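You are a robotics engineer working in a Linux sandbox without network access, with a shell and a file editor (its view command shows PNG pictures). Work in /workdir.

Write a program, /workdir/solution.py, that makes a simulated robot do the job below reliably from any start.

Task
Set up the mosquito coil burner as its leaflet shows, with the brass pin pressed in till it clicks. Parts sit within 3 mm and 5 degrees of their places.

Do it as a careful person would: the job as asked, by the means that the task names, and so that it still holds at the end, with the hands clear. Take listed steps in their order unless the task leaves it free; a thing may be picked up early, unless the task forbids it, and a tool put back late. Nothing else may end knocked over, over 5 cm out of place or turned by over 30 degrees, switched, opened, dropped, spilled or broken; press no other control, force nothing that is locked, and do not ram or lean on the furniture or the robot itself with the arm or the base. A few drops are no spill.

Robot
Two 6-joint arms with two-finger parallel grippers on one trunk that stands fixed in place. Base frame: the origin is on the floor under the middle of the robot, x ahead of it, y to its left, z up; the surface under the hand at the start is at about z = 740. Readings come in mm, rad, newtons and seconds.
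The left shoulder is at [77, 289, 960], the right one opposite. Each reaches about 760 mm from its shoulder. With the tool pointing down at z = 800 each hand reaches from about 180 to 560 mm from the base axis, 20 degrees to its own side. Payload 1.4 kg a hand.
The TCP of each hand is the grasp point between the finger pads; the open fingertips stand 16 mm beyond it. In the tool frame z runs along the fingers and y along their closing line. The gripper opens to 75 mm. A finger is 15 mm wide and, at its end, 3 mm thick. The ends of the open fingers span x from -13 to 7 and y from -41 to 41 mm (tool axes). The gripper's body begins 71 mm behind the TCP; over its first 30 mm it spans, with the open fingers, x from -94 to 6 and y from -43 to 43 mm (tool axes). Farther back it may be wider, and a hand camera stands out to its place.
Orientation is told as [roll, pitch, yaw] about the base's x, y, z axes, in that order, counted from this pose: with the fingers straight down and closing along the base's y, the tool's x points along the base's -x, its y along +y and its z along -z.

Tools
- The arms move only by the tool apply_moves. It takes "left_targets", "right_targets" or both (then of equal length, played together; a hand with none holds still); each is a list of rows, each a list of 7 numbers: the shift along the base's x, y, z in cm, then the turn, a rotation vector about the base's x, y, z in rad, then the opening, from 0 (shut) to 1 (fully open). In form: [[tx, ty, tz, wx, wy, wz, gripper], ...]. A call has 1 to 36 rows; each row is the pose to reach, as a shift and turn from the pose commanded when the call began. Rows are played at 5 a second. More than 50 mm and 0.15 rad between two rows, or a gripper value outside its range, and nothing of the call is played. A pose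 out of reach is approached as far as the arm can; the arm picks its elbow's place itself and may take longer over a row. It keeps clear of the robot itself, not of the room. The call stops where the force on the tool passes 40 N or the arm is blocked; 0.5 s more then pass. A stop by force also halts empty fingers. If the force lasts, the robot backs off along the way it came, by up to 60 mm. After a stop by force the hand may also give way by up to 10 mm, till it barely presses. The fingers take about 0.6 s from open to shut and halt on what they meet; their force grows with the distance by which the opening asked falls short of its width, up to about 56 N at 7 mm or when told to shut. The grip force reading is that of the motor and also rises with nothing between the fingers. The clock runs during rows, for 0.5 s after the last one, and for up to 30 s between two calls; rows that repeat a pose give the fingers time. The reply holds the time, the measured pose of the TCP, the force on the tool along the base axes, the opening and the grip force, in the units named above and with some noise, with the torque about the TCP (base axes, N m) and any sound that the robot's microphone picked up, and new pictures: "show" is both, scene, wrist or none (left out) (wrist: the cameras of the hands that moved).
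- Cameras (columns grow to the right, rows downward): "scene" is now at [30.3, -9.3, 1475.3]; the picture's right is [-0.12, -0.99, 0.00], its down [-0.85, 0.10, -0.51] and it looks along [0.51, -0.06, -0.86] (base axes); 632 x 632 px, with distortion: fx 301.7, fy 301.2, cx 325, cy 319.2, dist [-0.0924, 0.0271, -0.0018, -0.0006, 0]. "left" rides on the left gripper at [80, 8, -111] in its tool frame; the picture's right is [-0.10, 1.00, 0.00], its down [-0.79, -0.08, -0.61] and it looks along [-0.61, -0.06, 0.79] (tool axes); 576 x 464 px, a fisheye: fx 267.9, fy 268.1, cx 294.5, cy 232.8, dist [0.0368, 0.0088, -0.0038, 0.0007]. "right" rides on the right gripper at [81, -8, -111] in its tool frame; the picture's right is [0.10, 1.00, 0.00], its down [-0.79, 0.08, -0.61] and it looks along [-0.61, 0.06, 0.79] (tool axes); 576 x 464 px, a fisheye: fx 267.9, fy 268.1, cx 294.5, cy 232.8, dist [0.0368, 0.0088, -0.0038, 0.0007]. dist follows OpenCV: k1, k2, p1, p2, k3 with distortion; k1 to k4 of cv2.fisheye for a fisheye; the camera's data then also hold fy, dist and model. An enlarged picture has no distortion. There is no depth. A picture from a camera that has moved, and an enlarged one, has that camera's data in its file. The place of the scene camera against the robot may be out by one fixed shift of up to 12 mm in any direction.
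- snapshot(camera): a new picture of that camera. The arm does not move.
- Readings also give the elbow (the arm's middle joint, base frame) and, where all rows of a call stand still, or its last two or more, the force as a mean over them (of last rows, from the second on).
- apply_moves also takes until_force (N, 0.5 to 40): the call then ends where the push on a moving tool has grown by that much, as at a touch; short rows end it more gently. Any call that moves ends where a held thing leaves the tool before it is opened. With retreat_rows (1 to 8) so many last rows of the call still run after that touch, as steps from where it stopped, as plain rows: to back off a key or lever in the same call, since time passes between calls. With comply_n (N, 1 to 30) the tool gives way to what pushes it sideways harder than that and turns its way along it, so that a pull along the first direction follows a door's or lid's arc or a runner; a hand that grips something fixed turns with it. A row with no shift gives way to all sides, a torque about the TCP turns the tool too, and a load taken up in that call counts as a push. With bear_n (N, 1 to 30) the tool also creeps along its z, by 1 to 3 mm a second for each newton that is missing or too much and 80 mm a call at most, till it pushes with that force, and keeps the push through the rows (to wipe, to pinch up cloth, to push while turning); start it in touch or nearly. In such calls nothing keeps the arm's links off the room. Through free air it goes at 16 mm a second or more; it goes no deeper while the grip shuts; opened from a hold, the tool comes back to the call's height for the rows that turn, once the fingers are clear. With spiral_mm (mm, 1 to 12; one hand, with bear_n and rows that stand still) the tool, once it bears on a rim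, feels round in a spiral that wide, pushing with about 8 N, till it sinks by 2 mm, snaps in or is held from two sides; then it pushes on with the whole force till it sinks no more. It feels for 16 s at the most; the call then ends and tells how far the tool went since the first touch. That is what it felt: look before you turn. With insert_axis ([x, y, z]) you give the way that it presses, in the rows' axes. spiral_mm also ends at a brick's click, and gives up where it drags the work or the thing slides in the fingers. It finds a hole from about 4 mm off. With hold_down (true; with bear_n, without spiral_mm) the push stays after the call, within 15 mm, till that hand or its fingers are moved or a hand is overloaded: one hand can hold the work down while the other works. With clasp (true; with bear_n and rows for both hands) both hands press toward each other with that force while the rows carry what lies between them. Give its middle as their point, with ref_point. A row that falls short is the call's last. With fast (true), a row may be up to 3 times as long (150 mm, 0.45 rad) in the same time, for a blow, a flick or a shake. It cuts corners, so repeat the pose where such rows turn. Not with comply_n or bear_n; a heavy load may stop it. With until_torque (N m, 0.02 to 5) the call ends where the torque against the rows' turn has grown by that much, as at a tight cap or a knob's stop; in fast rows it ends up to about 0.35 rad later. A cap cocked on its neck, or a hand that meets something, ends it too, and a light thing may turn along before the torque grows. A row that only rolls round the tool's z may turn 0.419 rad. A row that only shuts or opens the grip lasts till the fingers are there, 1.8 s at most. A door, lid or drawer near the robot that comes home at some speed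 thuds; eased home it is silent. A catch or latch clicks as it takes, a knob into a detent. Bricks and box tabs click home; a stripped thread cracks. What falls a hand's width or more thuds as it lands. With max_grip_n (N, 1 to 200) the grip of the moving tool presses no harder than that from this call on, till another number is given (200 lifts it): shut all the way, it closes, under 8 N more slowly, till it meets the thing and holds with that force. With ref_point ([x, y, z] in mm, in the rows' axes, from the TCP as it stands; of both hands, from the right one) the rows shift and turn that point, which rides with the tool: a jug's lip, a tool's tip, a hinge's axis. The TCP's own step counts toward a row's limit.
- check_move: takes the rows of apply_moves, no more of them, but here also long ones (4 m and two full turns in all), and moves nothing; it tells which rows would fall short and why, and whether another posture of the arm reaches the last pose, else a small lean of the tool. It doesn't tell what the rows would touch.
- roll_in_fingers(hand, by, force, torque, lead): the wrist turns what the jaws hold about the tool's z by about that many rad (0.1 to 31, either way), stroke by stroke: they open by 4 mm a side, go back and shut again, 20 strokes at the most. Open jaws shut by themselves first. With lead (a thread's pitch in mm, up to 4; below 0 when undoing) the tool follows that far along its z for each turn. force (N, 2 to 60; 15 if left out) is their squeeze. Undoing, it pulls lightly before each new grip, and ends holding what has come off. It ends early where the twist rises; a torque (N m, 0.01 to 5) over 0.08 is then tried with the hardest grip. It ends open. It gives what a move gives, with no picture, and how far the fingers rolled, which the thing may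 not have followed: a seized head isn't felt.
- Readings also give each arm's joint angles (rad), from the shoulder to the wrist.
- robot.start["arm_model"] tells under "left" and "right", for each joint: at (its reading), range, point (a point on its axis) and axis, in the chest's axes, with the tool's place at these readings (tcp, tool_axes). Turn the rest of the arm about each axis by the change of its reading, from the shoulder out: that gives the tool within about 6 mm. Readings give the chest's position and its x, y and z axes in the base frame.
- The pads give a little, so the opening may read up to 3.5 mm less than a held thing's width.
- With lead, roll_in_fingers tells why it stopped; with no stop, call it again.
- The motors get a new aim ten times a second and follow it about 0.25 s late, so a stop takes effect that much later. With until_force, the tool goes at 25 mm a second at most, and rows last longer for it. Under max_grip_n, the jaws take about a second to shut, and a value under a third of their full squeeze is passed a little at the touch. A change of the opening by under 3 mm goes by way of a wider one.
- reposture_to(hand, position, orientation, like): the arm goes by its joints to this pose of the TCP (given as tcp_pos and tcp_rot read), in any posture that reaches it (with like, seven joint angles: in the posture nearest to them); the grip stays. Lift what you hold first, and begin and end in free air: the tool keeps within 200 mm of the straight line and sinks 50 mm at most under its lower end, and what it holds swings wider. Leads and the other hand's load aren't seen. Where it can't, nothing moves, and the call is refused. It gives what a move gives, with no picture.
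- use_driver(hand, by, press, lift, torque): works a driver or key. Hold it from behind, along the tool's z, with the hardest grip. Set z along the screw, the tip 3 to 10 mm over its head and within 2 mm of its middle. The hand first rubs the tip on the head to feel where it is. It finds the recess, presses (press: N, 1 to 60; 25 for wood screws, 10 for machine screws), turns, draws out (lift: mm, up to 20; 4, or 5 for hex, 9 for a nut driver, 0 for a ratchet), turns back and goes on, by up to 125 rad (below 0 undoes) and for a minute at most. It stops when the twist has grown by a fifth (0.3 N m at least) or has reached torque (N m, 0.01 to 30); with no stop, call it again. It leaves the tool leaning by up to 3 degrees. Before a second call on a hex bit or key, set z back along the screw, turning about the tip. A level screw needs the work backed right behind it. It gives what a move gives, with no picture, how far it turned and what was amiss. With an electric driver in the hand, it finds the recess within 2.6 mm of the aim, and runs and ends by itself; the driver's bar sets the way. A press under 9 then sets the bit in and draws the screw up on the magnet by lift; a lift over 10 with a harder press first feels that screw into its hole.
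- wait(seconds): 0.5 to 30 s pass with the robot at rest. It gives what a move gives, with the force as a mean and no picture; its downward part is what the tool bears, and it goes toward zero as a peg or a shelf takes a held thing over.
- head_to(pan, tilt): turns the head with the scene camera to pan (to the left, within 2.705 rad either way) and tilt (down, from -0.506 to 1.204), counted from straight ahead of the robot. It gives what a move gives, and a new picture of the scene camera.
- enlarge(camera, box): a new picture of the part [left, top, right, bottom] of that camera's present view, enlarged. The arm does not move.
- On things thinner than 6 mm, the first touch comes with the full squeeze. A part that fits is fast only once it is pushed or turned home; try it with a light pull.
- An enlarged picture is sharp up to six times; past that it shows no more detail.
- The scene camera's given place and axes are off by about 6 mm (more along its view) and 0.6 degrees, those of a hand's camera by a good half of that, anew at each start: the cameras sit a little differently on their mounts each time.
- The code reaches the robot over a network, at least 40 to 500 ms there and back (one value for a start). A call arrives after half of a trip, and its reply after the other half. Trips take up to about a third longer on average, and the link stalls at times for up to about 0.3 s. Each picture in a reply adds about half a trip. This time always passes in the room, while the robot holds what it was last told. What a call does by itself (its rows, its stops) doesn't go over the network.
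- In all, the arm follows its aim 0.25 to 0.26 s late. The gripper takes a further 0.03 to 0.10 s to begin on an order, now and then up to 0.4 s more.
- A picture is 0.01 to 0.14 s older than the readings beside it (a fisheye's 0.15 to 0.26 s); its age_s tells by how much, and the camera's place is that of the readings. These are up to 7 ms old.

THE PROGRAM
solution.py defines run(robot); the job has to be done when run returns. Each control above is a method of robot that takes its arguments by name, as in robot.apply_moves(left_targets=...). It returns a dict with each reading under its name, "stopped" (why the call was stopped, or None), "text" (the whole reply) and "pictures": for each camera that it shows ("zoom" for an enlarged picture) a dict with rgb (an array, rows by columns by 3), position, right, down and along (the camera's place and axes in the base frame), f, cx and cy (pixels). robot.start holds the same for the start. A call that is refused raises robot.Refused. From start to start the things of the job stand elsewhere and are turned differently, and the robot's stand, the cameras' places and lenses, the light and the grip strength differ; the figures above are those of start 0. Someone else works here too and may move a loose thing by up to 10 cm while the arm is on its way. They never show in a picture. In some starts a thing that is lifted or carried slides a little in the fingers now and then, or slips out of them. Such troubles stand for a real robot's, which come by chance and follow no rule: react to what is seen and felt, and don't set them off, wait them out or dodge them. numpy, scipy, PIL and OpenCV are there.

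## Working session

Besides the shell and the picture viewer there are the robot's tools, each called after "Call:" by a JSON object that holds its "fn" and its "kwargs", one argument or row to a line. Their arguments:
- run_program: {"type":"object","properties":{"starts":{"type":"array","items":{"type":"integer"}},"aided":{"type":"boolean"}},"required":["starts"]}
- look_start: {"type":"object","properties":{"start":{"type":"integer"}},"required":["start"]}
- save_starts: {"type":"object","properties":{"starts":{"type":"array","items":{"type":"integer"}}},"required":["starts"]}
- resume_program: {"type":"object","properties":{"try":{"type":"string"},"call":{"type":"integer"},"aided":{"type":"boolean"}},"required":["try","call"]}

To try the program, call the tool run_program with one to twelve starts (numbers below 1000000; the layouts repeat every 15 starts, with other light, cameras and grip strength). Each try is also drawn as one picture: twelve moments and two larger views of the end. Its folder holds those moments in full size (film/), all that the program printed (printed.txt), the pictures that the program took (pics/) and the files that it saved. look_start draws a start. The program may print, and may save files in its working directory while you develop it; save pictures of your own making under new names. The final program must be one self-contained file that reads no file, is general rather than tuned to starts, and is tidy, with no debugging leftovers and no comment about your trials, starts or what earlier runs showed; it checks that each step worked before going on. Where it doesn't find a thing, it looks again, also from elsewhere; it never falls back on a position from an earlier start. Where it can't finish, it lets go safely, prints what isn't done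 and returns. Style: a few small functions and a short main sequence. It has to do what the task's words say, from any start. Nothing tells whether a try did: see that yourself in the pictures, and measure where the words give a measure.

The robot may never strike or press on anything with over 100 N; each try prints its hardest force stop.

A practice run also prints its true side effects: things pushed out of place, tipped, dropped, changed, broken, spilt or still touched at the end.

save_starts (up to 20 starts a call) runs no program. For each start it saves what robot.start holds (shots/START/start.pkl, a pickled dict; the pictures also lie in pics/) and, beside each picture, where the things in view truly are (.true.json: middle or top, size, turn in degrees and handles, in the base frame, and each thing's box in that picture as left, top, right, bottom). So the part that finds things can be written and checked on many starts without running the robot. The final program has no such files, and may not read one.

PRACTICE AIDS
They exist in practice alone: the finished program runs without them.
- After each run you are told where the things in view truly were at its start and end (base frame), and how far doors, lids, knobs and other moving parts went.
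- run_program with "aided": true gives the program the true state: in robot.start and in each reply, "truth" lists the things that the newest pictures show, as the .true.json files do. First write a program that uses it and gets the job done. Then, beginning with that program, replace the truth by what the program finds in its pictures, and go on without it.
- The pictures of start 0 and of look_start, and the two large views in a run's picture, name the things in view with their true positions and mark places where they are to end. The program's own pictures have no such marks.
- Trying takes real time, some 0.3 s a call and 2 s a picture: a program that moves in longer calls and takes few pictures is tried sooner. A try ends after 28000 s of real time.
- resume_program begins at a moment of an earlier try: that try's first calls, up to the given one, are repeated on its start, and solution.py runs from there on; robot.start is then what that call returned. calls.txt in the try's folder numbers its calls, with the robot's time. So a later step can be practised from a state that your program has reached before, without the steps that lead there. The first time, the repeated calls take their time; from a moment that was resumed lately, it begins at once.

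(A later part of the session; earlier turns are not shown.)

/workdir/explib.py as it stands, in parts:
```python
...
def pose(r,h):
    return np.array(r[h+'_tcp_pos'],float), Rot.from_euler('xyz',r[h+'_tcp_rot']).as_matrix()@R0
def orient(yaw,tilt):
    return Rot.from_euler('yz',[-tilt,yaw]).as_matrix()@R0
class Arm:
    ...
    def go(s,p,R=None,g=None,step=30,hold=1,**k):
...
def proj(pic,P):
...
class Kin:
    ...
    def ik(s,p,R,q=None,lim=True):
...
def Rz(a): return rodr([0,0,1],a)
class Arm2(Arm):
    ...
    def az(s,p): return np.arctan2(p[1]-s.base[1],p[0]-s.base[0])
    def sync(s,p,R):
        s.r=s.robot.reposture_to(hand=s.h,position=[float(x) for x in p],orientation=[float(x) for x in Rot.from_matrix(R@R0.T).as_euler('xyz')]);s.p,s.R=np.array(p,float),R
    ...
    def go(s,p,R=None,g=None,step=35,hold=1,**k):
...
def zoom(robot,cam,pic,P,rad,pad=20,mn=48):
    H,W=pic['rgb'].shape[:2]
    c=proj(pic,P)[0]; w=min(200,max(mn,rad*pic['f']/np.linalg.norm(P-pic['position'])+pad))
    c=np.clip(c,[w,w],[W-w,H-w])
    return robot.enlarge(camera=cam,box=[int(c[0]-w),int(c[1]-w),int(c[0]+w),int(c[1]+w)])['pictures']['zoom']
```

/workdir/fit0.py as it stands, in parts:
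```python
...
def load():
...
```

View /workdir/tmp/a.png

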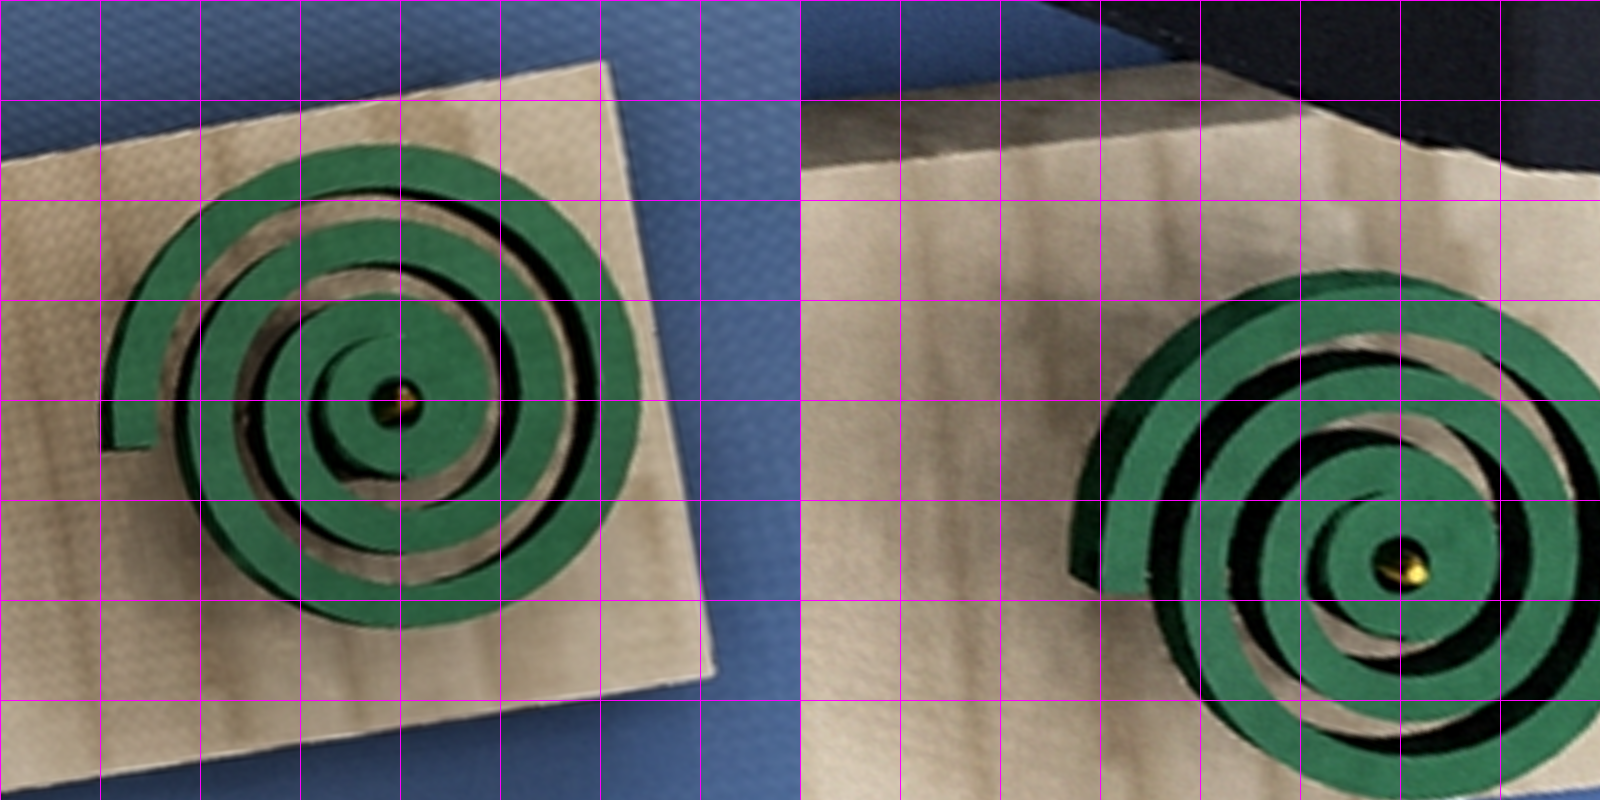

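```bash
cd /workdir; cat > t4.py <<'E'
from fit0 import *
from PIL import Image
st,log,pics=pickle.load(open('runs/007_start12/data.pkl','rb'))
st2,log,pics2=pickle.load(open('runs/005_start4/data.pkl','rb'))
out=[]
for (n,h,r,z) in [pics[8],pics2[7]]:
    z=z['pictures']['zoom'] if 'pictures' in z else z
    p,R=pose(r,h); print(R.T@(z['position']-p))
    for y in (-37.5,37.5):
        x,zz=np.meshgrid(np.arange(-60,20,.2),np.arange(25,-75,-.2))
        uv=proj(z,np.stack([x,y+0*x,zz],-1).reshape(-1,3)@R.T+p).reshape(*x.shape,2).astype(np.float32)
        im=(255*(cv2.remap(z['rgb'],uv,None,cv2.INTER_CUBIC)/255)**.5).astype(np.uint8)
        for v in range(0,400,50): cv2.line(im,(v,0),(v,800),(255,0,255) if v!=300 else (0,255,0))
        for v in range(25,500,50): cv2.line(im,(0,v),(800,v),(255,0,255) if v!=125 else (0,255,0))
        out.append(im)
a=np.hstack(out)
z=pics[8][3]['rgb']; b=np.hstack([cv2.resize((255*(c/255)**.5).astype(np.uint8),(400,400),interpolation=cv2.INTER_CUBIC) for c in (z[185:265,100:180],z[160:240,400:480],pics[11][3]['rgb'][170:250,245:325],pics[10][3]['rgb'][160:300,210:350])])
Image.fromarray(np.vstack([a,b])).save('tmp/a.png')
for s in range(15):
    st=pickle.load(open(f'shots/{s}/start.pkl','rb'))
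    print(s,*[(lambda p,R:(R.T@(st['pictures'][h]['position']-p)).round(1))(*pose(st,h)) for h in ('left','right')],st['pictures']['left']['f'],st['pictures']['left']['rgb'].shape,st['pictures']['scene']['f'],st['pictures']['scene']['rgb'].shape,st['pictures']['scene']['position'])
E
python3 t4.py
```

```text
[  79.48876295    7.88203594 -110.58865256]
[  81.14466413    6.9218132  -111.17662517]
0 [  81.2    7.9 -110.9] [  80.8   -7.2 -110.9] 267.9 (464, 576, 3) 301.7 (632, 632, 3) [  30.3   -9.3 1475.3]
1 [  81.     7.8 -110.4] [  80.7   -7.3 -111.3] 267.9 (464, 576, 3) 349.0 (632, 632, 3) [  31.8  -10.5 1476.9]
2 [  81.1    8.  -110.8] [  80.3   -7.  -111.2] 267.9 (464, 576, 3) 301.8 (632, 632, 3) [  22.6   16.5 1469.6]
3 [  79.7    7.7 -110.7] [  80.5   -8.4 -111.1] 267.9 (464, 576, 3) 321.8 (632, 632, 3) [  31.6  -21.3 1478.9]
4 [  81.4    7.6 -110.9] [  80.8   -7.2 -111.4] 267.9 (464, 576, 3) 355.6 (632, 632, 3) [  30.3   11.5 1475.6]
5 [  79.3    8.1 -110.7] [  80.3   -9.  -111.3] 267.9 (464, 576, 3) 278.3 (632, 632, 3) [ 3.0700e+01 -1.0000e+00  1.4751e+03]
6 [  79.6    8.7 -110.6] [  79.5   -8.4 -111.4] 267.9 (464, 576, 3) 285.1 (632, 632, 3) [  32.1    9.8 1477.2]
7 [  81.4    7.4 -110.7] [  81.3   -7.4 -111.1] 267.9 (464, 576, 3) 301.6 (632, 632, 3) [  18.8   17.3 1466.9]
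8 [  79.6    8.  -110.7] [  80.    -8.6 -111.1] 267.9 (464, 576, 3) 364.1 (632, 632, 3) [  30.9   14.7 1476.7]
9 [  80.1    6.8 -111.2] [  81.4   -7.9 -111.2] 267.9 (464, 576, 3) 339.3 (632, 632, 3) [  20.4    7.2 1466.7]
10 [  81.3    8.5 -110.8] [  79.7   -6.9 -111.3] 267.9 (464, 576, 3) 354.2 (632, 632, 3) [  32.2   -1.9 1476.6]
11 [  80.8    7.4 -111. ] [  81.1   -7.1 -111.2] 267.9 (464, 576, 3) 280.5 (632, 632, 3) [  19.2   17.2 1467.1]
12 [  79.6    8.  -110.7] [  80.    -8.4 -110.8] 267.9 (464, 576, 3) 314.9 (632, 632, 3) [  30.2    5.8 1474.9]
13 [  81.1    8.8 -110.7] [  79.7   -7.3 -111.4] 267.9 (464, 576, 3) 359.2 (632, 632, 3) [3.7700e+01 6.0000e-01 1.4825e+03]
14 [  80.9    8.4 -110.8] [  80.2   -7.3 -111.3] 267.9 (464, 576, 3) 271.3 (632, 632, 3) [  37.1  -11.  1482.7]
```

View /workdir/tmp/a.png

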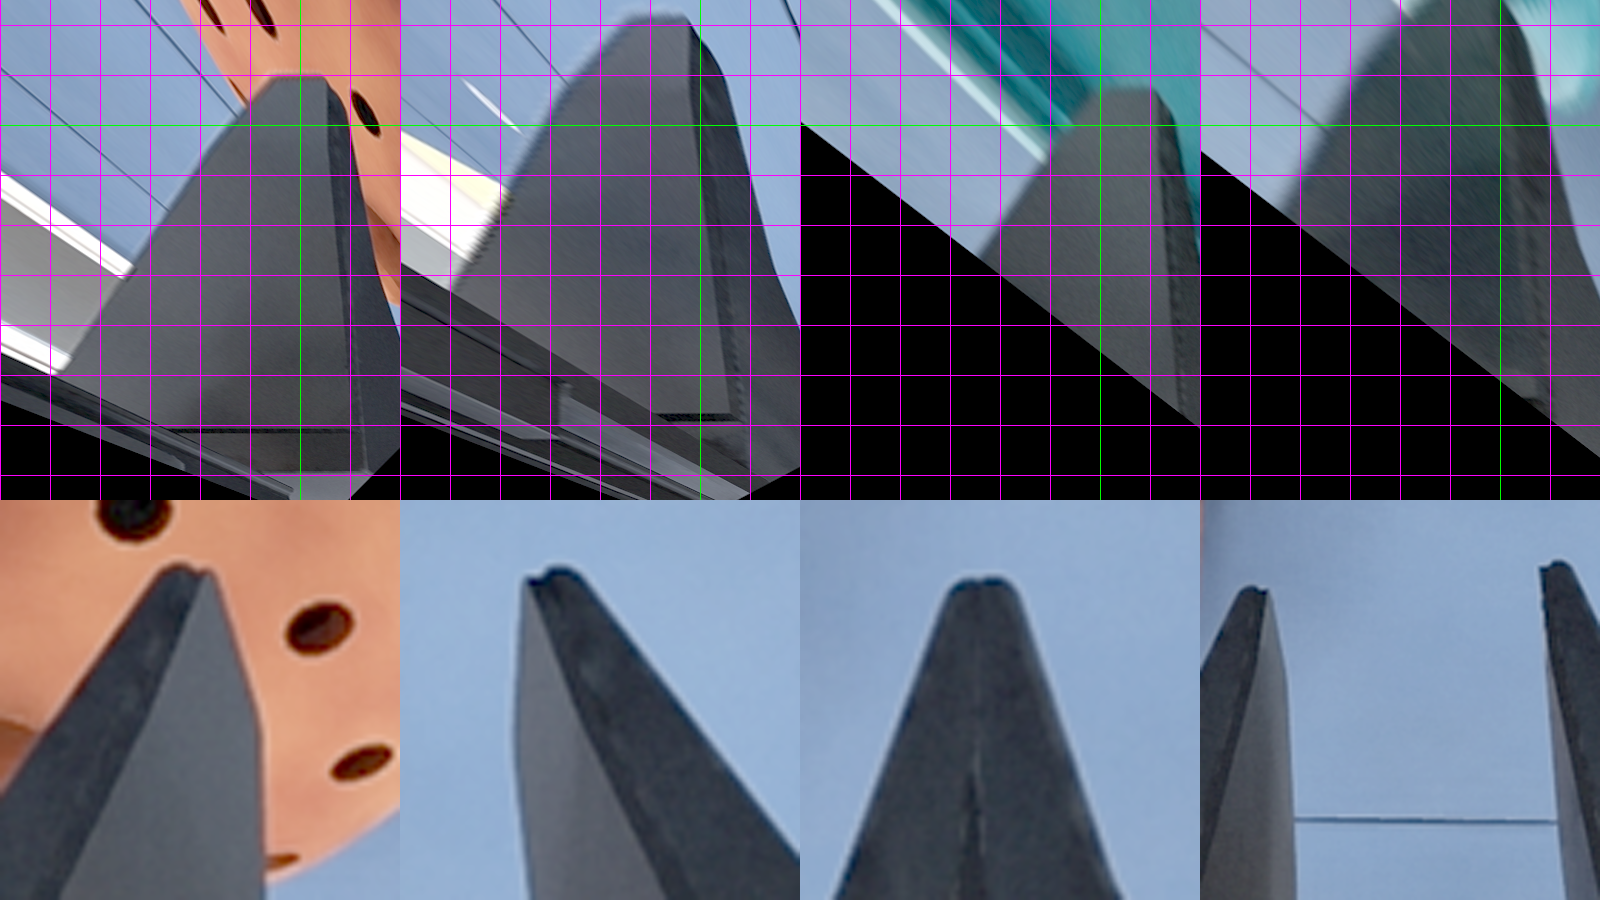

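```bash
cd /workdir; cat > t5.py <<'E'
from fit0 import *
from PIL import Image
import json
rows=[]
for s in range(15):
    st=pickle.load(open(f'shots/{s}/start.pkl','rb')); row=[];txt=''
    for n in ['burner dish','ash pan','mosquito coil','burner cover','coil pin','new drag disc','table']:
        tile=np.zeros((100,100,3),np.uint8)
        for c in ['scene','left','right']:
            pic=st['pictures'][c]
            if n=='table': b=np.r_[proj(pic,[300,0,740])[0]-8,proj(pic,[300,0,740])[0]+8].astype(int)
            else:
                t=[t for t in json.load(open(f'shots/{s}/pics/000_{c}.true.json'))['things'] if t['name']==n]
                if not t: continue
                b=np.array(t[0]['box'])
            w=(b[2:]-b[:2])//4; crop=pic['rgb'][b[1]+w[1]:b[3]-w[1]+1,b[0]+w[0]:b[2]-w[0]+1]
            hsv=cv2.cvtColor(np.median(crop.reshape(-1,3),0).astype(np.float32)[None,None]/255,cv2.COLOR_RGB2HSV)[0,0]
            txt+=f' | {n.split()[-1][:4]} {hsv[0]:3.0f} {hsv[1]:.2f} {hsv[2]:.2f}'
            tile=cv2.resize(pic['rgb'][max(0,b[1]-4):b[3]+4,max(0,b[0]-4):b[2]+4],(100,100),interpolation=cv2.INTER_CUBIC);break
        row.append(tile)
    print(s,txt); rows.append(np.vstack(row))
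Image.fromarray(np.hstack(rows)).save('tmp/a.png')
E
python3 t5.py
```

```text
0  | dish 199 0.55 0.61 | pan 234 0.05 0.84 | coil 147 0.46 0.34 | cove 227 0.28 0.13 | pin  36 0.81 0.49 | disc  34 0.37 0.89 | tabl 214 0.44 0.80
1  | dish 191 0.75 0.51 | pan 209 0.15 0.78 | coil 128 0.33 0.36 | cove 320 0.04 0.16 | pin  39 0.81 0.49 | tabl 213 0.49 0.74
2  | dish 193 0.79 0.42 | pan 229 0.08 0.55 | coil 138 0.50 0.26 | cove  17 0.71 0.61 | pin  37 0.73 0.45 | disc  37 0.39 0.82 | tabl 215 0.51 0.56
3  | dish 193 0.79 0.49 | pan 207 0.13 0.67 | coil 139 0.43 0.36 | cove  17 0.71 0.66 | pin  38 0.80 0.47 | disc  43 0.31 0.92 | tabl 211 0.48 0.72
4  | dish 189 0.79 0.30 | pan 218 0.03 0.49 | coil 130 0.50 0.23 | cove  16 0.79 0.49 | pin  39 0.86 0.45 | disc  37 0.46 0.72 | tabl 207 0.67 0.18
5  | dish 192 0.69 0.23 | pan 213 0.10 0.60 | coil 123 0.48 0.16 | cove  15 0.83 0.37 | pin  34 0.82 0.28 | disc  33 0.49 0.65 | tabl 213 0.49 0.41Traceback (most recent call last):
  File "/workdir/t5.py", line 15, in <module>
    b=np.array(t[0]['box'])
               ~~~~^^^^^^^
KeyError: 'box'
```

View /workdir/tmp/a.png

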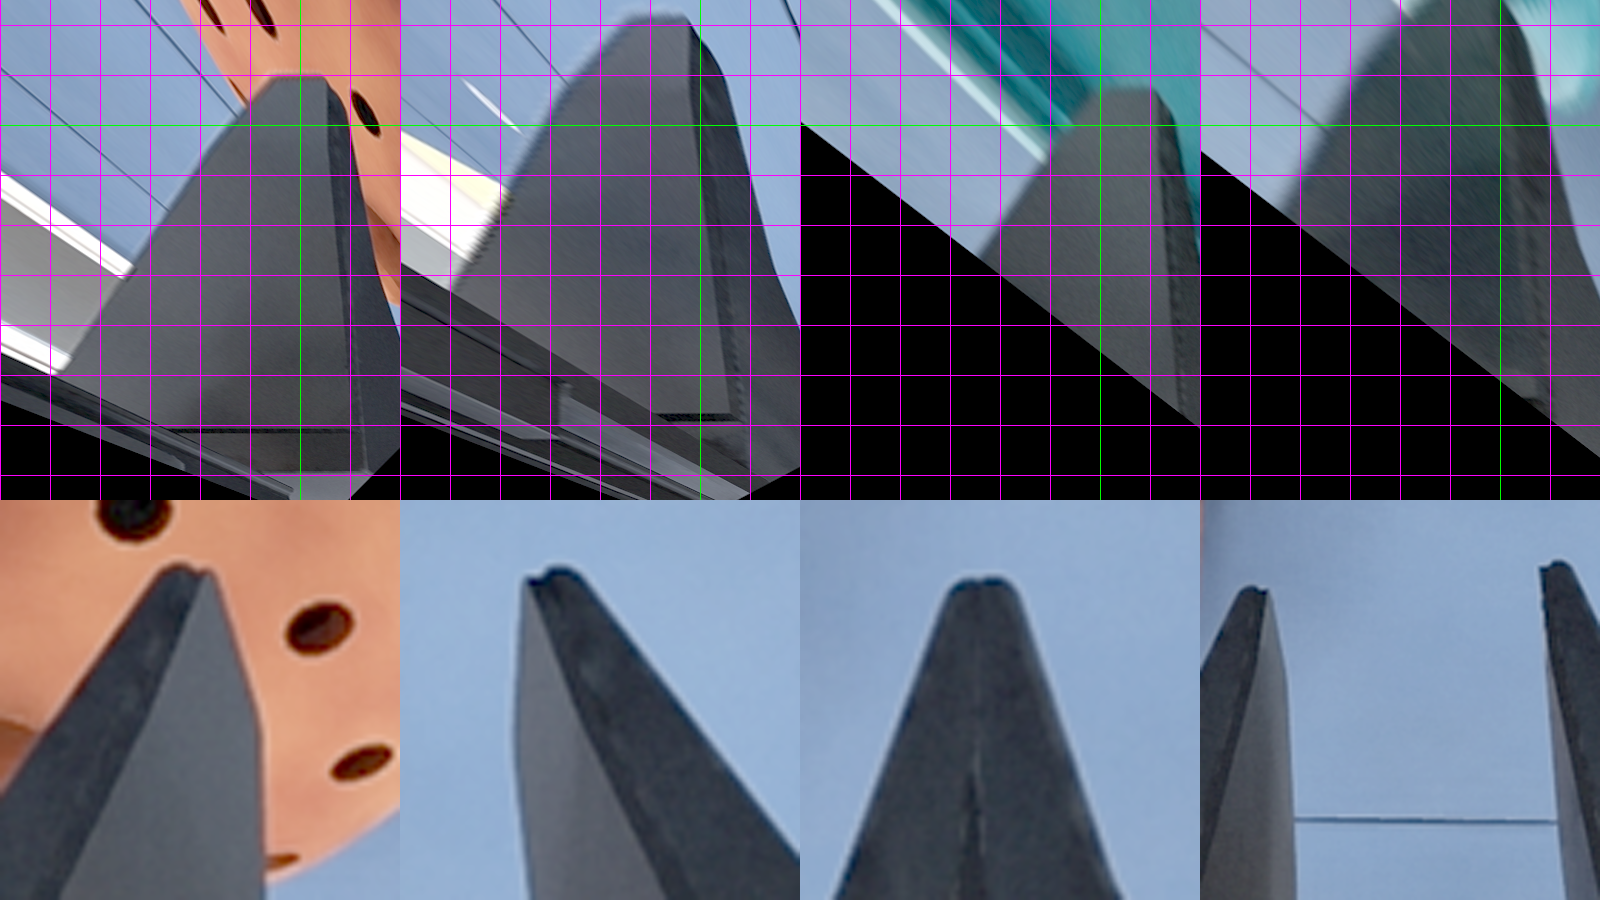

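```bash
cd /workdir; cat > solution.py <<'E'
import sys; sys.path.insert(0,'/workdir')
from explib import *
def run(robot):
    arms={h:Arm2(robot,h) for h in ('left','right')}
    for A in arms.values(): A.sync([200,480*A.side,960],orient(0.7*A.side,0))
    r=robot.head_to(pan=0,tilt=1.0); T={t['name']:t for t in r['truth']}
    s=r['pictures']['scene']; D={'start':robot.start,'raw':s,'truth':r['truth'],'scene':{},'hand':[],'fingers':[]}
    uv=proj(s,[[200,-450,740],[200,480,740],[790,-450,740],[790,480,740]])
    D['over']=robot.enlarge(camera='scene',box=[int(v) for v in np.r_[np.clip(uv.min(0),0,632),np.clip(uv.max(0),0,632)]])['pictures']['zoom']
    names=[('burner dish',63,33),('ash pan',47,17),('coil pin',20,22),('mosquito coil',28,5),('burner cover',62,70)]
    for n,rad,_ in names: D['scene'][n]=zoom(robot,'scene',s,np.array(T[n]['centre']),rad,pad=16,mn=50)
    rng=np.random.default_rng(int(T['ash pan']['centre'][0]))
    done=set()
    for h,A in arms.items():
        for n,rad,gz in names:
            if (T[n]['centre'][1]>0)!=(h=='left'): continue
            def tgt(dz):
                p=np.array(T[n]['centre'][:2]+[T[n]['foot_top_z'][0]+gz+dz]); return p,orient(A.az(p),np.radians(t))
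            for t in range(int(rng.integers(5,35)),66,3):
                q,e=A.K.ik(*tgt(70))
                if e<.5 and q[2]>.5 and q[3]<1.4: break
            else: continue
            p,R=tgt(70); A.go(p+[0,0,70]-Rz(A.az(p))@[30,0,0],R)
            for dz in (70,28 if t<40 else 45):
                r=A.go(*tgt(dz),hold=2,show='wrist')
                for tt in r.get('truth',[]): T[tt['name']]=tt
                z=zoom(robot,h,r['pictures'][h],np.array(T[n]['centre']),rad,pad=40)
                D['hand'].append((n,h,r,z,T[n]))
                if h not in done:
                    D['fingers'].append((h,r,robot.enlarge(camera=h,box=[194,140,394,340])['pictures']['zoom']));done.add(h)
            A.go(A.p+[0,0,90]-Rz(A.az(p))@[30,0,0])
        A.go([200,480*A.side,960],orient(0.7*A.side,0))
    pickle.dump(D,open('data.pkl','wb'))
E
```

```text
(no output)
```

Call:
{"fn": "run_program", "kwargs": {
  "starts": [0,1,2,3,5,6,7,8,9,10,13,14],
  "aided": true
}}

```text
start 0: the program ran to its end; ended at 60 s after 43 calls; force stops 0; side effects: none; picture: runs/008_start0/film.png
truly, at the start (base frame, mm): burner dish middle [513.0, -100.0, 756.0], turned 62.0 degrees; ash pan middle [363.0, 117.0, 750.0], turned 34.0 degrees; mosquito coil middle [512.0, -266.0, 778.0], turned -83.0 degrees; burner cover middle [610.0, 128.0, 780.0], turned -76.0 degrees; coil pin middle [311.0, -145.0, 761.0], turned -12.0 degrees; coil rest middle [477.0, -270.0, 761.0], turned -83.0 degrees; new drag disc middle [470.0, -530.0, 744.0], turned -90.0 degrees
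truly, at the end (base frame, mm): burner dish middle [538.0, -47.0, 756.0], turned 62.0 degrees; ash pan middle [363.0, 117.0, 750.0], turned 34.0 degrees; mosquito coil middle [512.0, -266.0, 778.0], turned -83.0 degrees; burner cover middle [610.0, 128.0, 780.0], turned -76.0 degrees; coil pin middle [311.0, -145.0, 761.0], turned -12.0 degrees; new drag disc middle [470.0, -530.0, 744.0], turned -90.0 degrees; coil rest middle [477.0, -270.0, 761.0], turned -83.0 degrees

start 1: the program ran to its end; ended at 54 s after 43 calls; force stops 0; side effects: none; picture: runs/008_start1/film.png
truly, at the start (base frame, mm): burner dish middle [396.0, 28.0, 756.0], turned -157.0 degrees; ash pan middle [601.0, -108.0, 750.0], turned 51.0 degrees; mosquito coil middle [510.0, -314.0, 778.0], turned -90.0 degrees; burner cover middle [602.0, 76.0, 780.0], turned -76.0 degrees; coil pin middle [391.0, -94.0, 761.0], turned -85.0 degrees; coil rest middle [475.0, -314.0, 761.0], turned -90.0 degrees
truly, at the end (base frame, mm): burner dish middle [396.0, 28.0, 756.0], turned -157.0 degrees; ash pan middle [601.0, -108.0, 750.0], turned 51.0 degrees; mosquito coil middle [510.0, -314.0, 778.0], turned -90.0 degrees; burner cover middle [602.0, 76.0, 780.0], turned -76.0 degrees; coil pin middle [391.0, -94.0, 761.0], turned -85.0 degrees; new drag disc middle [470.0, -630.0, 744.0], turned -90.0 degrees; coil rest middle [475.0, -314.0, 761.0], turned -90.0 degrees

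start 2: the program ran to its end; ended at 52 s after 43 calls; force stops 0; side effects: none; picture: runs/008_start2/film.png
truly, at the start (base frame, mm): burner dish middle [411.0, -25.0, 756.0], turned -2.0 degrees; ash pan middle [387.0, 170.0, 750.0], turned 54.0 degrees; mosquito coil middle [629.0, -164.0, 778.0], turned -91.0 degrees; burner cover middle [604.0, 169.0, 780.0], turned 80.0 degrees; coil pin middle [500.0, 94.0, 761.0], turned 156.0 degrees; new drag disc middle [470.0, -430.0, 744.0], turned -90.0 degrees; reel spool middle [610.0, -405.0, 765.0], turned -90.0 degrees
truly, at the end (base frame, mm): burner dish middle [411.0, -25.0, 756.0], turned -2.0 degrees; ash pan middle [387.0, 170.0, 750.0], turned 54.0 degrees; mosquito coil middle [629.0, -164.0, 778.0], turned -91.0 degrees; burner cover middle [604.0, 169.0, 780.0], turned 80.0 degrees; coil pin middle [500.0, 94.0, 761.0], turned 156.0 degrees; new drag disc middle [470.0, -430.0, 744.0], turned -90.0 degrees

start 3: the program ran to its end; ended at 55 s after 43 calls; force stops 0; side effects: none; picture: runs/008_start3/film.png
truly, at the start (base frame, mm): burner dish middle [384.0, -97.0, 756.0], turned 84.0 degrees; ash pan middle [369.0, 123.0, 750.0], turned 154.0 degrees; mosquito coil middle [524.0, -279.0, 778.0], turned -81.0 degrees; burner cover middle [572.0, -25.0, 780.0], turned -34.0 degrees; coil pin middle [645.0, -182.0, 761.0], turned 25.0 degrees; coil rest middle [490.0, -285.0, 761.0], turned -81.0 degrees; new drag disc middle [470.0, -530.0, 744.0], turned -90.0 degrees
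truly, at the end (base frame, mm): burner dish middle [384.0, -97.0, 756.0], turned 84.0 degrees; ash pan middle [369.0, 123.0, 750.0], turned 154.0 degrees; mosquito coil middle [524.0, -279.0, 778.0], turned -81.0 degrees; burner cover middle [572.0, -25.0, 780.0], turned -34.0 degrees; coil pin middle [645.0, -182.0, 761.0], turned 25.0 degrees; new drag disc middle [470.0, -530.0, 744.0], turned -90.0 degrees; coil rest middle [490.0, -285.0, 761.0], turned -81.0 degrees; reel spool middle [610.0, -505.0, 765.0], turned -90.0 degrees

start 5: the program ran to its end; ended at 77 s after 43 calls; force stops 0; side effects: none; picture: runs/008_start5/film.png
truly, at the start (base frame, mm): burner dish middle [447.0, -42.0, 756.0], turned 33.0 degrees; ash pan middle [599.0, 226.0, 750.0], turned 70.0 degrees; mosquito coil middle [556.0, -270.0, 778.0], turned -106.0 degrees; burner cover middle [630.0, 11.0, 780.0], turned 95.0 degrees; coil pin middle [299.0, -199.0, 761.0], turned -167.0 degrees; coil rest middle [522.0, -260.0, 761.0], turned -106.0 degrees; new drag disc middle [470.0, -530.0, 744.0], turned -90.0 degrees; reel spool middle [610.0, -505.0, 765.0], turned -90.0 degrees
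truly, at the end (base frame, mm): burner dish middle [447.0, -42.0, 756.0], turned 33.0 degrees; ash pan middle [599.0, 226.0, 750.0], turned 70.0 degrees; mosquito coil middle [556.0, -270.0, 778.0], turned -106.0 degrees; burner cover middle [672.0, 85.0, 780.0], turned 96.0 degrees; coil pin middle [299.0, -199.0, 761.0], turned -167.0 degrees; new drag disc middle [470.0, -530.0, 744.0], turned -90.0 degrees; coil rest middle [522.0, -260.0, 761.0], turned -106.0 degrees

start 6: the program ran to its end; ended at 51 s after 43 calls; force stops 0; side effects: none; picture: runs/008_start6/film.png
truly, at the start (base frame, mm): burner dish middle [400.0, 83.0, 756.0], turned -5.0 degrees; ash pan middle [494.0, 351.0, 750.0], turned -92.0 degrees; mosquito coil middle [498.0, -50.0, 778.0], turned -87.0 degrees; burner cover middle [658.0, -52.0, 780.0], turned -3.0 degrees; coil pin middle [505.0, -199.0, 761.0], turned 96.0 degrees; coil rest middle [463.0, -52.0, 761.0], turned -87.0 degrees; new drag disc middle [470.0, -330.0, 744.0], turned -90.0 degrees; reel spool middle [610.0, -305.0, 765.0], turned -90.0 degrees
truly, at the end (base frame, mm): burner dish middle [484.0, 106.0, 756.0], turned -5.0 degrees; ash pan middle [494.0, 351.0, 750.0], turned -92.0 degrees; mosquito coil middle [498.0, -50.0, 778.0], turned -87.0 degrees; burner cover middle [658.0, -52.0, 780.0], turned -3.0 degrees; coil pin middle [505.0, -199.0, 761.0], turned 96.0 degrees; new drag disc middle [470.0, -330.0, 744.0], turned -90.0 degrees; scrap tray middle [490.0, -680.0, 751.0], turned -90.0 degrees

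start 7: the program ran to its end; ended at 75 s after 43 calls; force stops 0; side effects: none; picture: runs/008_start7/film.png
truly, at the start (base frame, mm): burner dish middle [447.0, 72.0, 756.0], turned 59.0 degrees; ash pan middle [652.0, 34.0, 750.0], turned -28.0 degrees; mosquito coil middle [489.0, -120.0, 778.0], turned -86.0 degrees; burner cover middle [521.0, 356.0, 780.0], turned 94.0 degrees; coil pin middle [530.0, 237.0, 761.0], turned -179.0 degrees; coil rest middle [454.0, -122.0, 761.0], turned -86.0 degrees; new drag disc middle [470.0, -380.0, 744.0], turned -90.0 degrees
truly, at the end (base frame, mm): burner dish middle [447.0, 72.0, 756.0], turned 59.0 degrees; ash pan middle [652.0, 34.0, 750.0], turned -28.0 degrees; mosquito coil middle [489.0, -120.0, 778.0], turned -86.0 degrees; burner cover middle [521.0, 356.0, 780.0], turned 94.0 degrees; coil pin middle [530.0, 237.0, 761.0], turned -179.0 degrees; new drag disc middle [470.0, -380.0, 744.0], turned -90.0 degrees; scrap tray middle [490.0, -730.0, 751.0], turned -90.0 degrees

start 8: the program ran to its end; ended at 53 s after 43 calls; force stops 0; side effects: none; picture: runs/008_start8/film.png
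truly, at the start (base frame, mm): burner dish middle [417.0, 41.0, 756.0], turned -45.0 degrees; ash pan middle [427.0, 251.0, 750.0], turned -119.0 degrees; mosquito coil middle [460.0, -145.0, 778.0], turned -116.0 degrees; burner cover middle [634.0, 256.0, 780.0], turned -43.0 degrees; coil pin middle [569.0, 83.0, 761.0], turned -67.0 degrees; coil rest middle [429.0, -130.0, 761.0], turned -116.0 degrees
truly, at the end (base frame, mm): burner dish middle [417.0, 41.0, 756.0], turned -45.0 degrees; ash pan middle [427.0, 251.0, 750.0], turned -119.0 degrees; mosquito coil middle [460.0, -145.0, 778.0], turned -116.0 degrees; burner cover middle [634.0, 256.0, 780.0], turned -43.0 degrees; coil pin middle [569.0, 83.0, 761.0], turned -67.0 degrees; new drag disc middle [470.0, -430.0, 744.0], turned -90.0 degrees

start 9: the program ran to its end; ended at 54 s after 43 calls; force stops 0; side effects: none; picture: runs/008_start9/film.png
truly, at the start (base frame, mm): burner dish middle [486.0, 47.0, 756.0], turned -153.0 degrees; ash pan middle [351.0, 210.0, 750.0], turned 178.0 degrees; mosquito coil middle [510.0, -99.0, 778.0], turned -94.0 degrees; burner cover middle [586.0, 313.0, 780.0], turned -141.0 degrees; coil pin middle [610.0, 16.0, 761.0], turned 33.0 degrees; new drag disc middle [470.0, -380.0, 744.0], turned -90.0 degrees; reel spool middle [610.0, -355.0, 765.0], turned -90.0 degrees; coil rest middle [475.0, -96.0, 761.0], turned -94.0 degrees; scrap tray middle [490.0, -730.0, 751.0], turned -90.0 degrees
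truly, at the end (base frame, mm): burner dish middle [494.0, 139.0, 756.0], turned -153.0 degrees; ash pan middle [351.0, 210.0, 750.0], turned 178.0 degrees; mosquito coil middle [510.0, -99.0, 778.0], turned -94.0 degrees; burner cover middle [586.0, 313.0, 780.0], turned -141.0 degrees; coil pin middle [610.0, 16.0, 761.0], turned 33.0 degrees; new drag disc middle [470.0, -380.0, 744.0], turned -90.0 degrees; scrap tray middle [490.0, -730.0, 751.0], turned -90.0 degrees

start 10: the program ran to its end; ended at 55 s after 43 calls; force stops 0; side effects: none; picture: runs/008_start10/film.png
truly, at the start (base frame, mm): burner dish middle [418.0, -11.0, 756.0], turned -140.0 degrees; ash pan middle [535.0, 232.0, 750.0], turned 132.0 degrees; mosquito coil middle [574.0, -287.0, 778.0], turned -111.0 degrees; burner cover middle [615.0, -68.0, 780.0], turned -157.0 degrees; coil pin middle [394.0, -183.0, 761.0], turned -1.0 degrees; coil rest middle [542.0, -275.0, 761.0], turned -111.0 degrees
truly, at the end (base frame, mm): burner dish middle [418.0, -11.0, 756.0], turned -140.0 degrees; ash pan middle [484.0, 260.0, 750.0], turned 135.0 degrees; mosquito coil middle [574.0, -287.0, 778.0], turned -111.0 degrees; burner cover middle [615.0, -68.0, 780.0], turned -157.0 degrees; coil pin middle [394.0, -183.0, 761.0], turned -1.0 degrees; new drag disc middle [470.0, -530.0, 744.0], turned -90.0 degrees; coil rest middle [542.0, -275.0, 761.0], turned -111.0 degrees

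start 13: the program ran to its end; ended at 62 s after 43 calls; force stops 0; side effects: none; picture: runs/008_start13/film.png
truly, at the start (base frame, mm): burner dish middle [419.0, 19.0, 756.0], turned 50.0 degrees; ash pan middle [506.0, 227.0, 750.0], turned -116.0 degrees; mosquito coil middle [475.0, -178.0, 778.0], turned -84.0 degrees; burner cover middle [716.0, 66.0, 780.0], turned -73.0 degrees; coil pin middle [596.0, -258.0, 761.0], turned -130.0 degrees; new drag disc middle [520.0, -480.0, 744.0], turned -90.0 degrees; coil rest middle [440.0, -182.0, 761.0], turned -84.0 degrees
truly, at the end (base frame, mm): burner dish middle [419.0, 19.0, 756.0], turned 50.0 degrees; ash pan middle [506.0, 227.0, 750.0], turned -116.0 degrees; mosquito coil middle [475.0, -178.0, 778.0], turned -84.0 degrees; burner cover middle [716.0, 66.0, 780.0], turned -73.0 degrees; coil pin middle [596.0, -258.0, 761.0], turned -130.0 degrees; new drag disc middle [520.0, -480.0, 744.0], turned -90.0 degrees; coil rest middle [440.0, -182.0, 761.0], turned -84.0 degrees

start 14: the program ran to its end; ended at 53 s after 43 calls; force stops 0; side effects: none; picture: runs/008_start14/film.png
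truly, at the start (base frame, mm): burner dish middle [501.0, 27.0, 756.0], turned 143.0 degrees; ash pan middle [509.0, 257.0, 750.0], turned -66.0 degrees; mosquito coil middle [489.0, -135.0, 778.0], turned -68.0 degrees; burner cover middle [702.0, 12.0, 780.0], turned 32.0 degrees; coil pin middle [334.0, -226.0, 761.0], turned 69.0 degrees; new drag disc middle [520.0, -480.0, 744.0], turned -90.0 degrees; coil rest middle [457.0, -148.0, 761.0], turned -68.0 degrees; reel spool middle [660.0, -455.0, 765.0], turned -90.0 degrees
truly, at the end (base frame, mm): burner dish middle [545.0, 105.0, 756.0], turned 144.0 degrees; ash pan middle [509.0, 257.0, 750.0], turned -66.0 degrees; mosquito coil middle [489.0, -135.0, 778.0], turned -68.0 degrees; burner cover middle [702.0, 12.0, 780.0], turned 32.0 degrees; coil pin middle [334.0, -226.0, 761.0], turned 69.0 degrees; new drag disc middle [520.0, -480.0, 744.0], turned -90.0 degrees
```

```bash
cd /workdir; ls runs; cat > t5.py <<'E'
from fit0 import *
from PIL import Image
import glob
rows=[];ov=[]
for f in sorted(glob.glob('runs/008_*/data.pkl')):
    D=pickle.load(open(f,'rb')); T={t['name']:t for t in D['truth']}; row=[];txt=''
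    for n,r in [('burner dish',45),('ash pan',35),('mosquito coil',20),('burner cover',40),('coil pin',10)]:
        z=D['scene'][n]; c=proj(z,T[n]['centre'])[0]; w=int(z['f']/850*(r*1.6+30))
        row.append(cv2.resize(cv2.getRectSubPix(z['rgb'],(2*w,2*w),tuple(map(float,c))),(130,130),interpolation=cv2.INTER_AREA))
    rows.append(np.vstack(row)); ov.append(D['over']['rgb']); print(f,D['over']['rgb'].shape,D['over']['f'],len(D['hand']),len(D['fingers']))
Image.fromarray(np.vstack([np.hstack(rows),np.hstack([cv2.resize(o,(520,520),interpolation=cv2.INTER_AREA) for o in (ov[2],ov[3],ov[8])])])).save('tmp/a.png')
E
python3 t5.py
```

```text
001_start0
003_start0
004_start4
005_start4
006_start12
007_start12
008_start0
008_start1
008_start10
008_start13
008_start14
008_start2
008_start3
008_start5
008_start6
008_start7
008_start8
008_start9
runs/008_start0/data.pkl (632, 632, 3) 483.3 10 2
runs/008_start1/data.pkl (632, 632, 3) 483.4 10 2
runs/008_start10/data.pkl (632, 632, 3) 482.9 10 2
runs/008_start13/data.pkl (632, 632, 3) 483.1 10 2
runs/008_start14/data.pkl (632, 632, 3) 481.7 10 2
runs/008_start2/data.pkl (632, 632, 3) 483.4 10 2
runs/008_start3/data.pkl (632, 632, 3) 483.5 10 2
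runs/008_start5/data.pkl (632, 632, 3) 482.9 10 2
runs/008_start6/data.pkl (632, 632, 3) 483.7 10 2
runs/008_start7/data.pkl (632, 632, 3) 483.1 10 2
runs/008_start8/data.pkl (632, 632, 3) 483.2 10 2
runs/008_start9/data.pkl (632, 632, 3) 483.3 10 2
```

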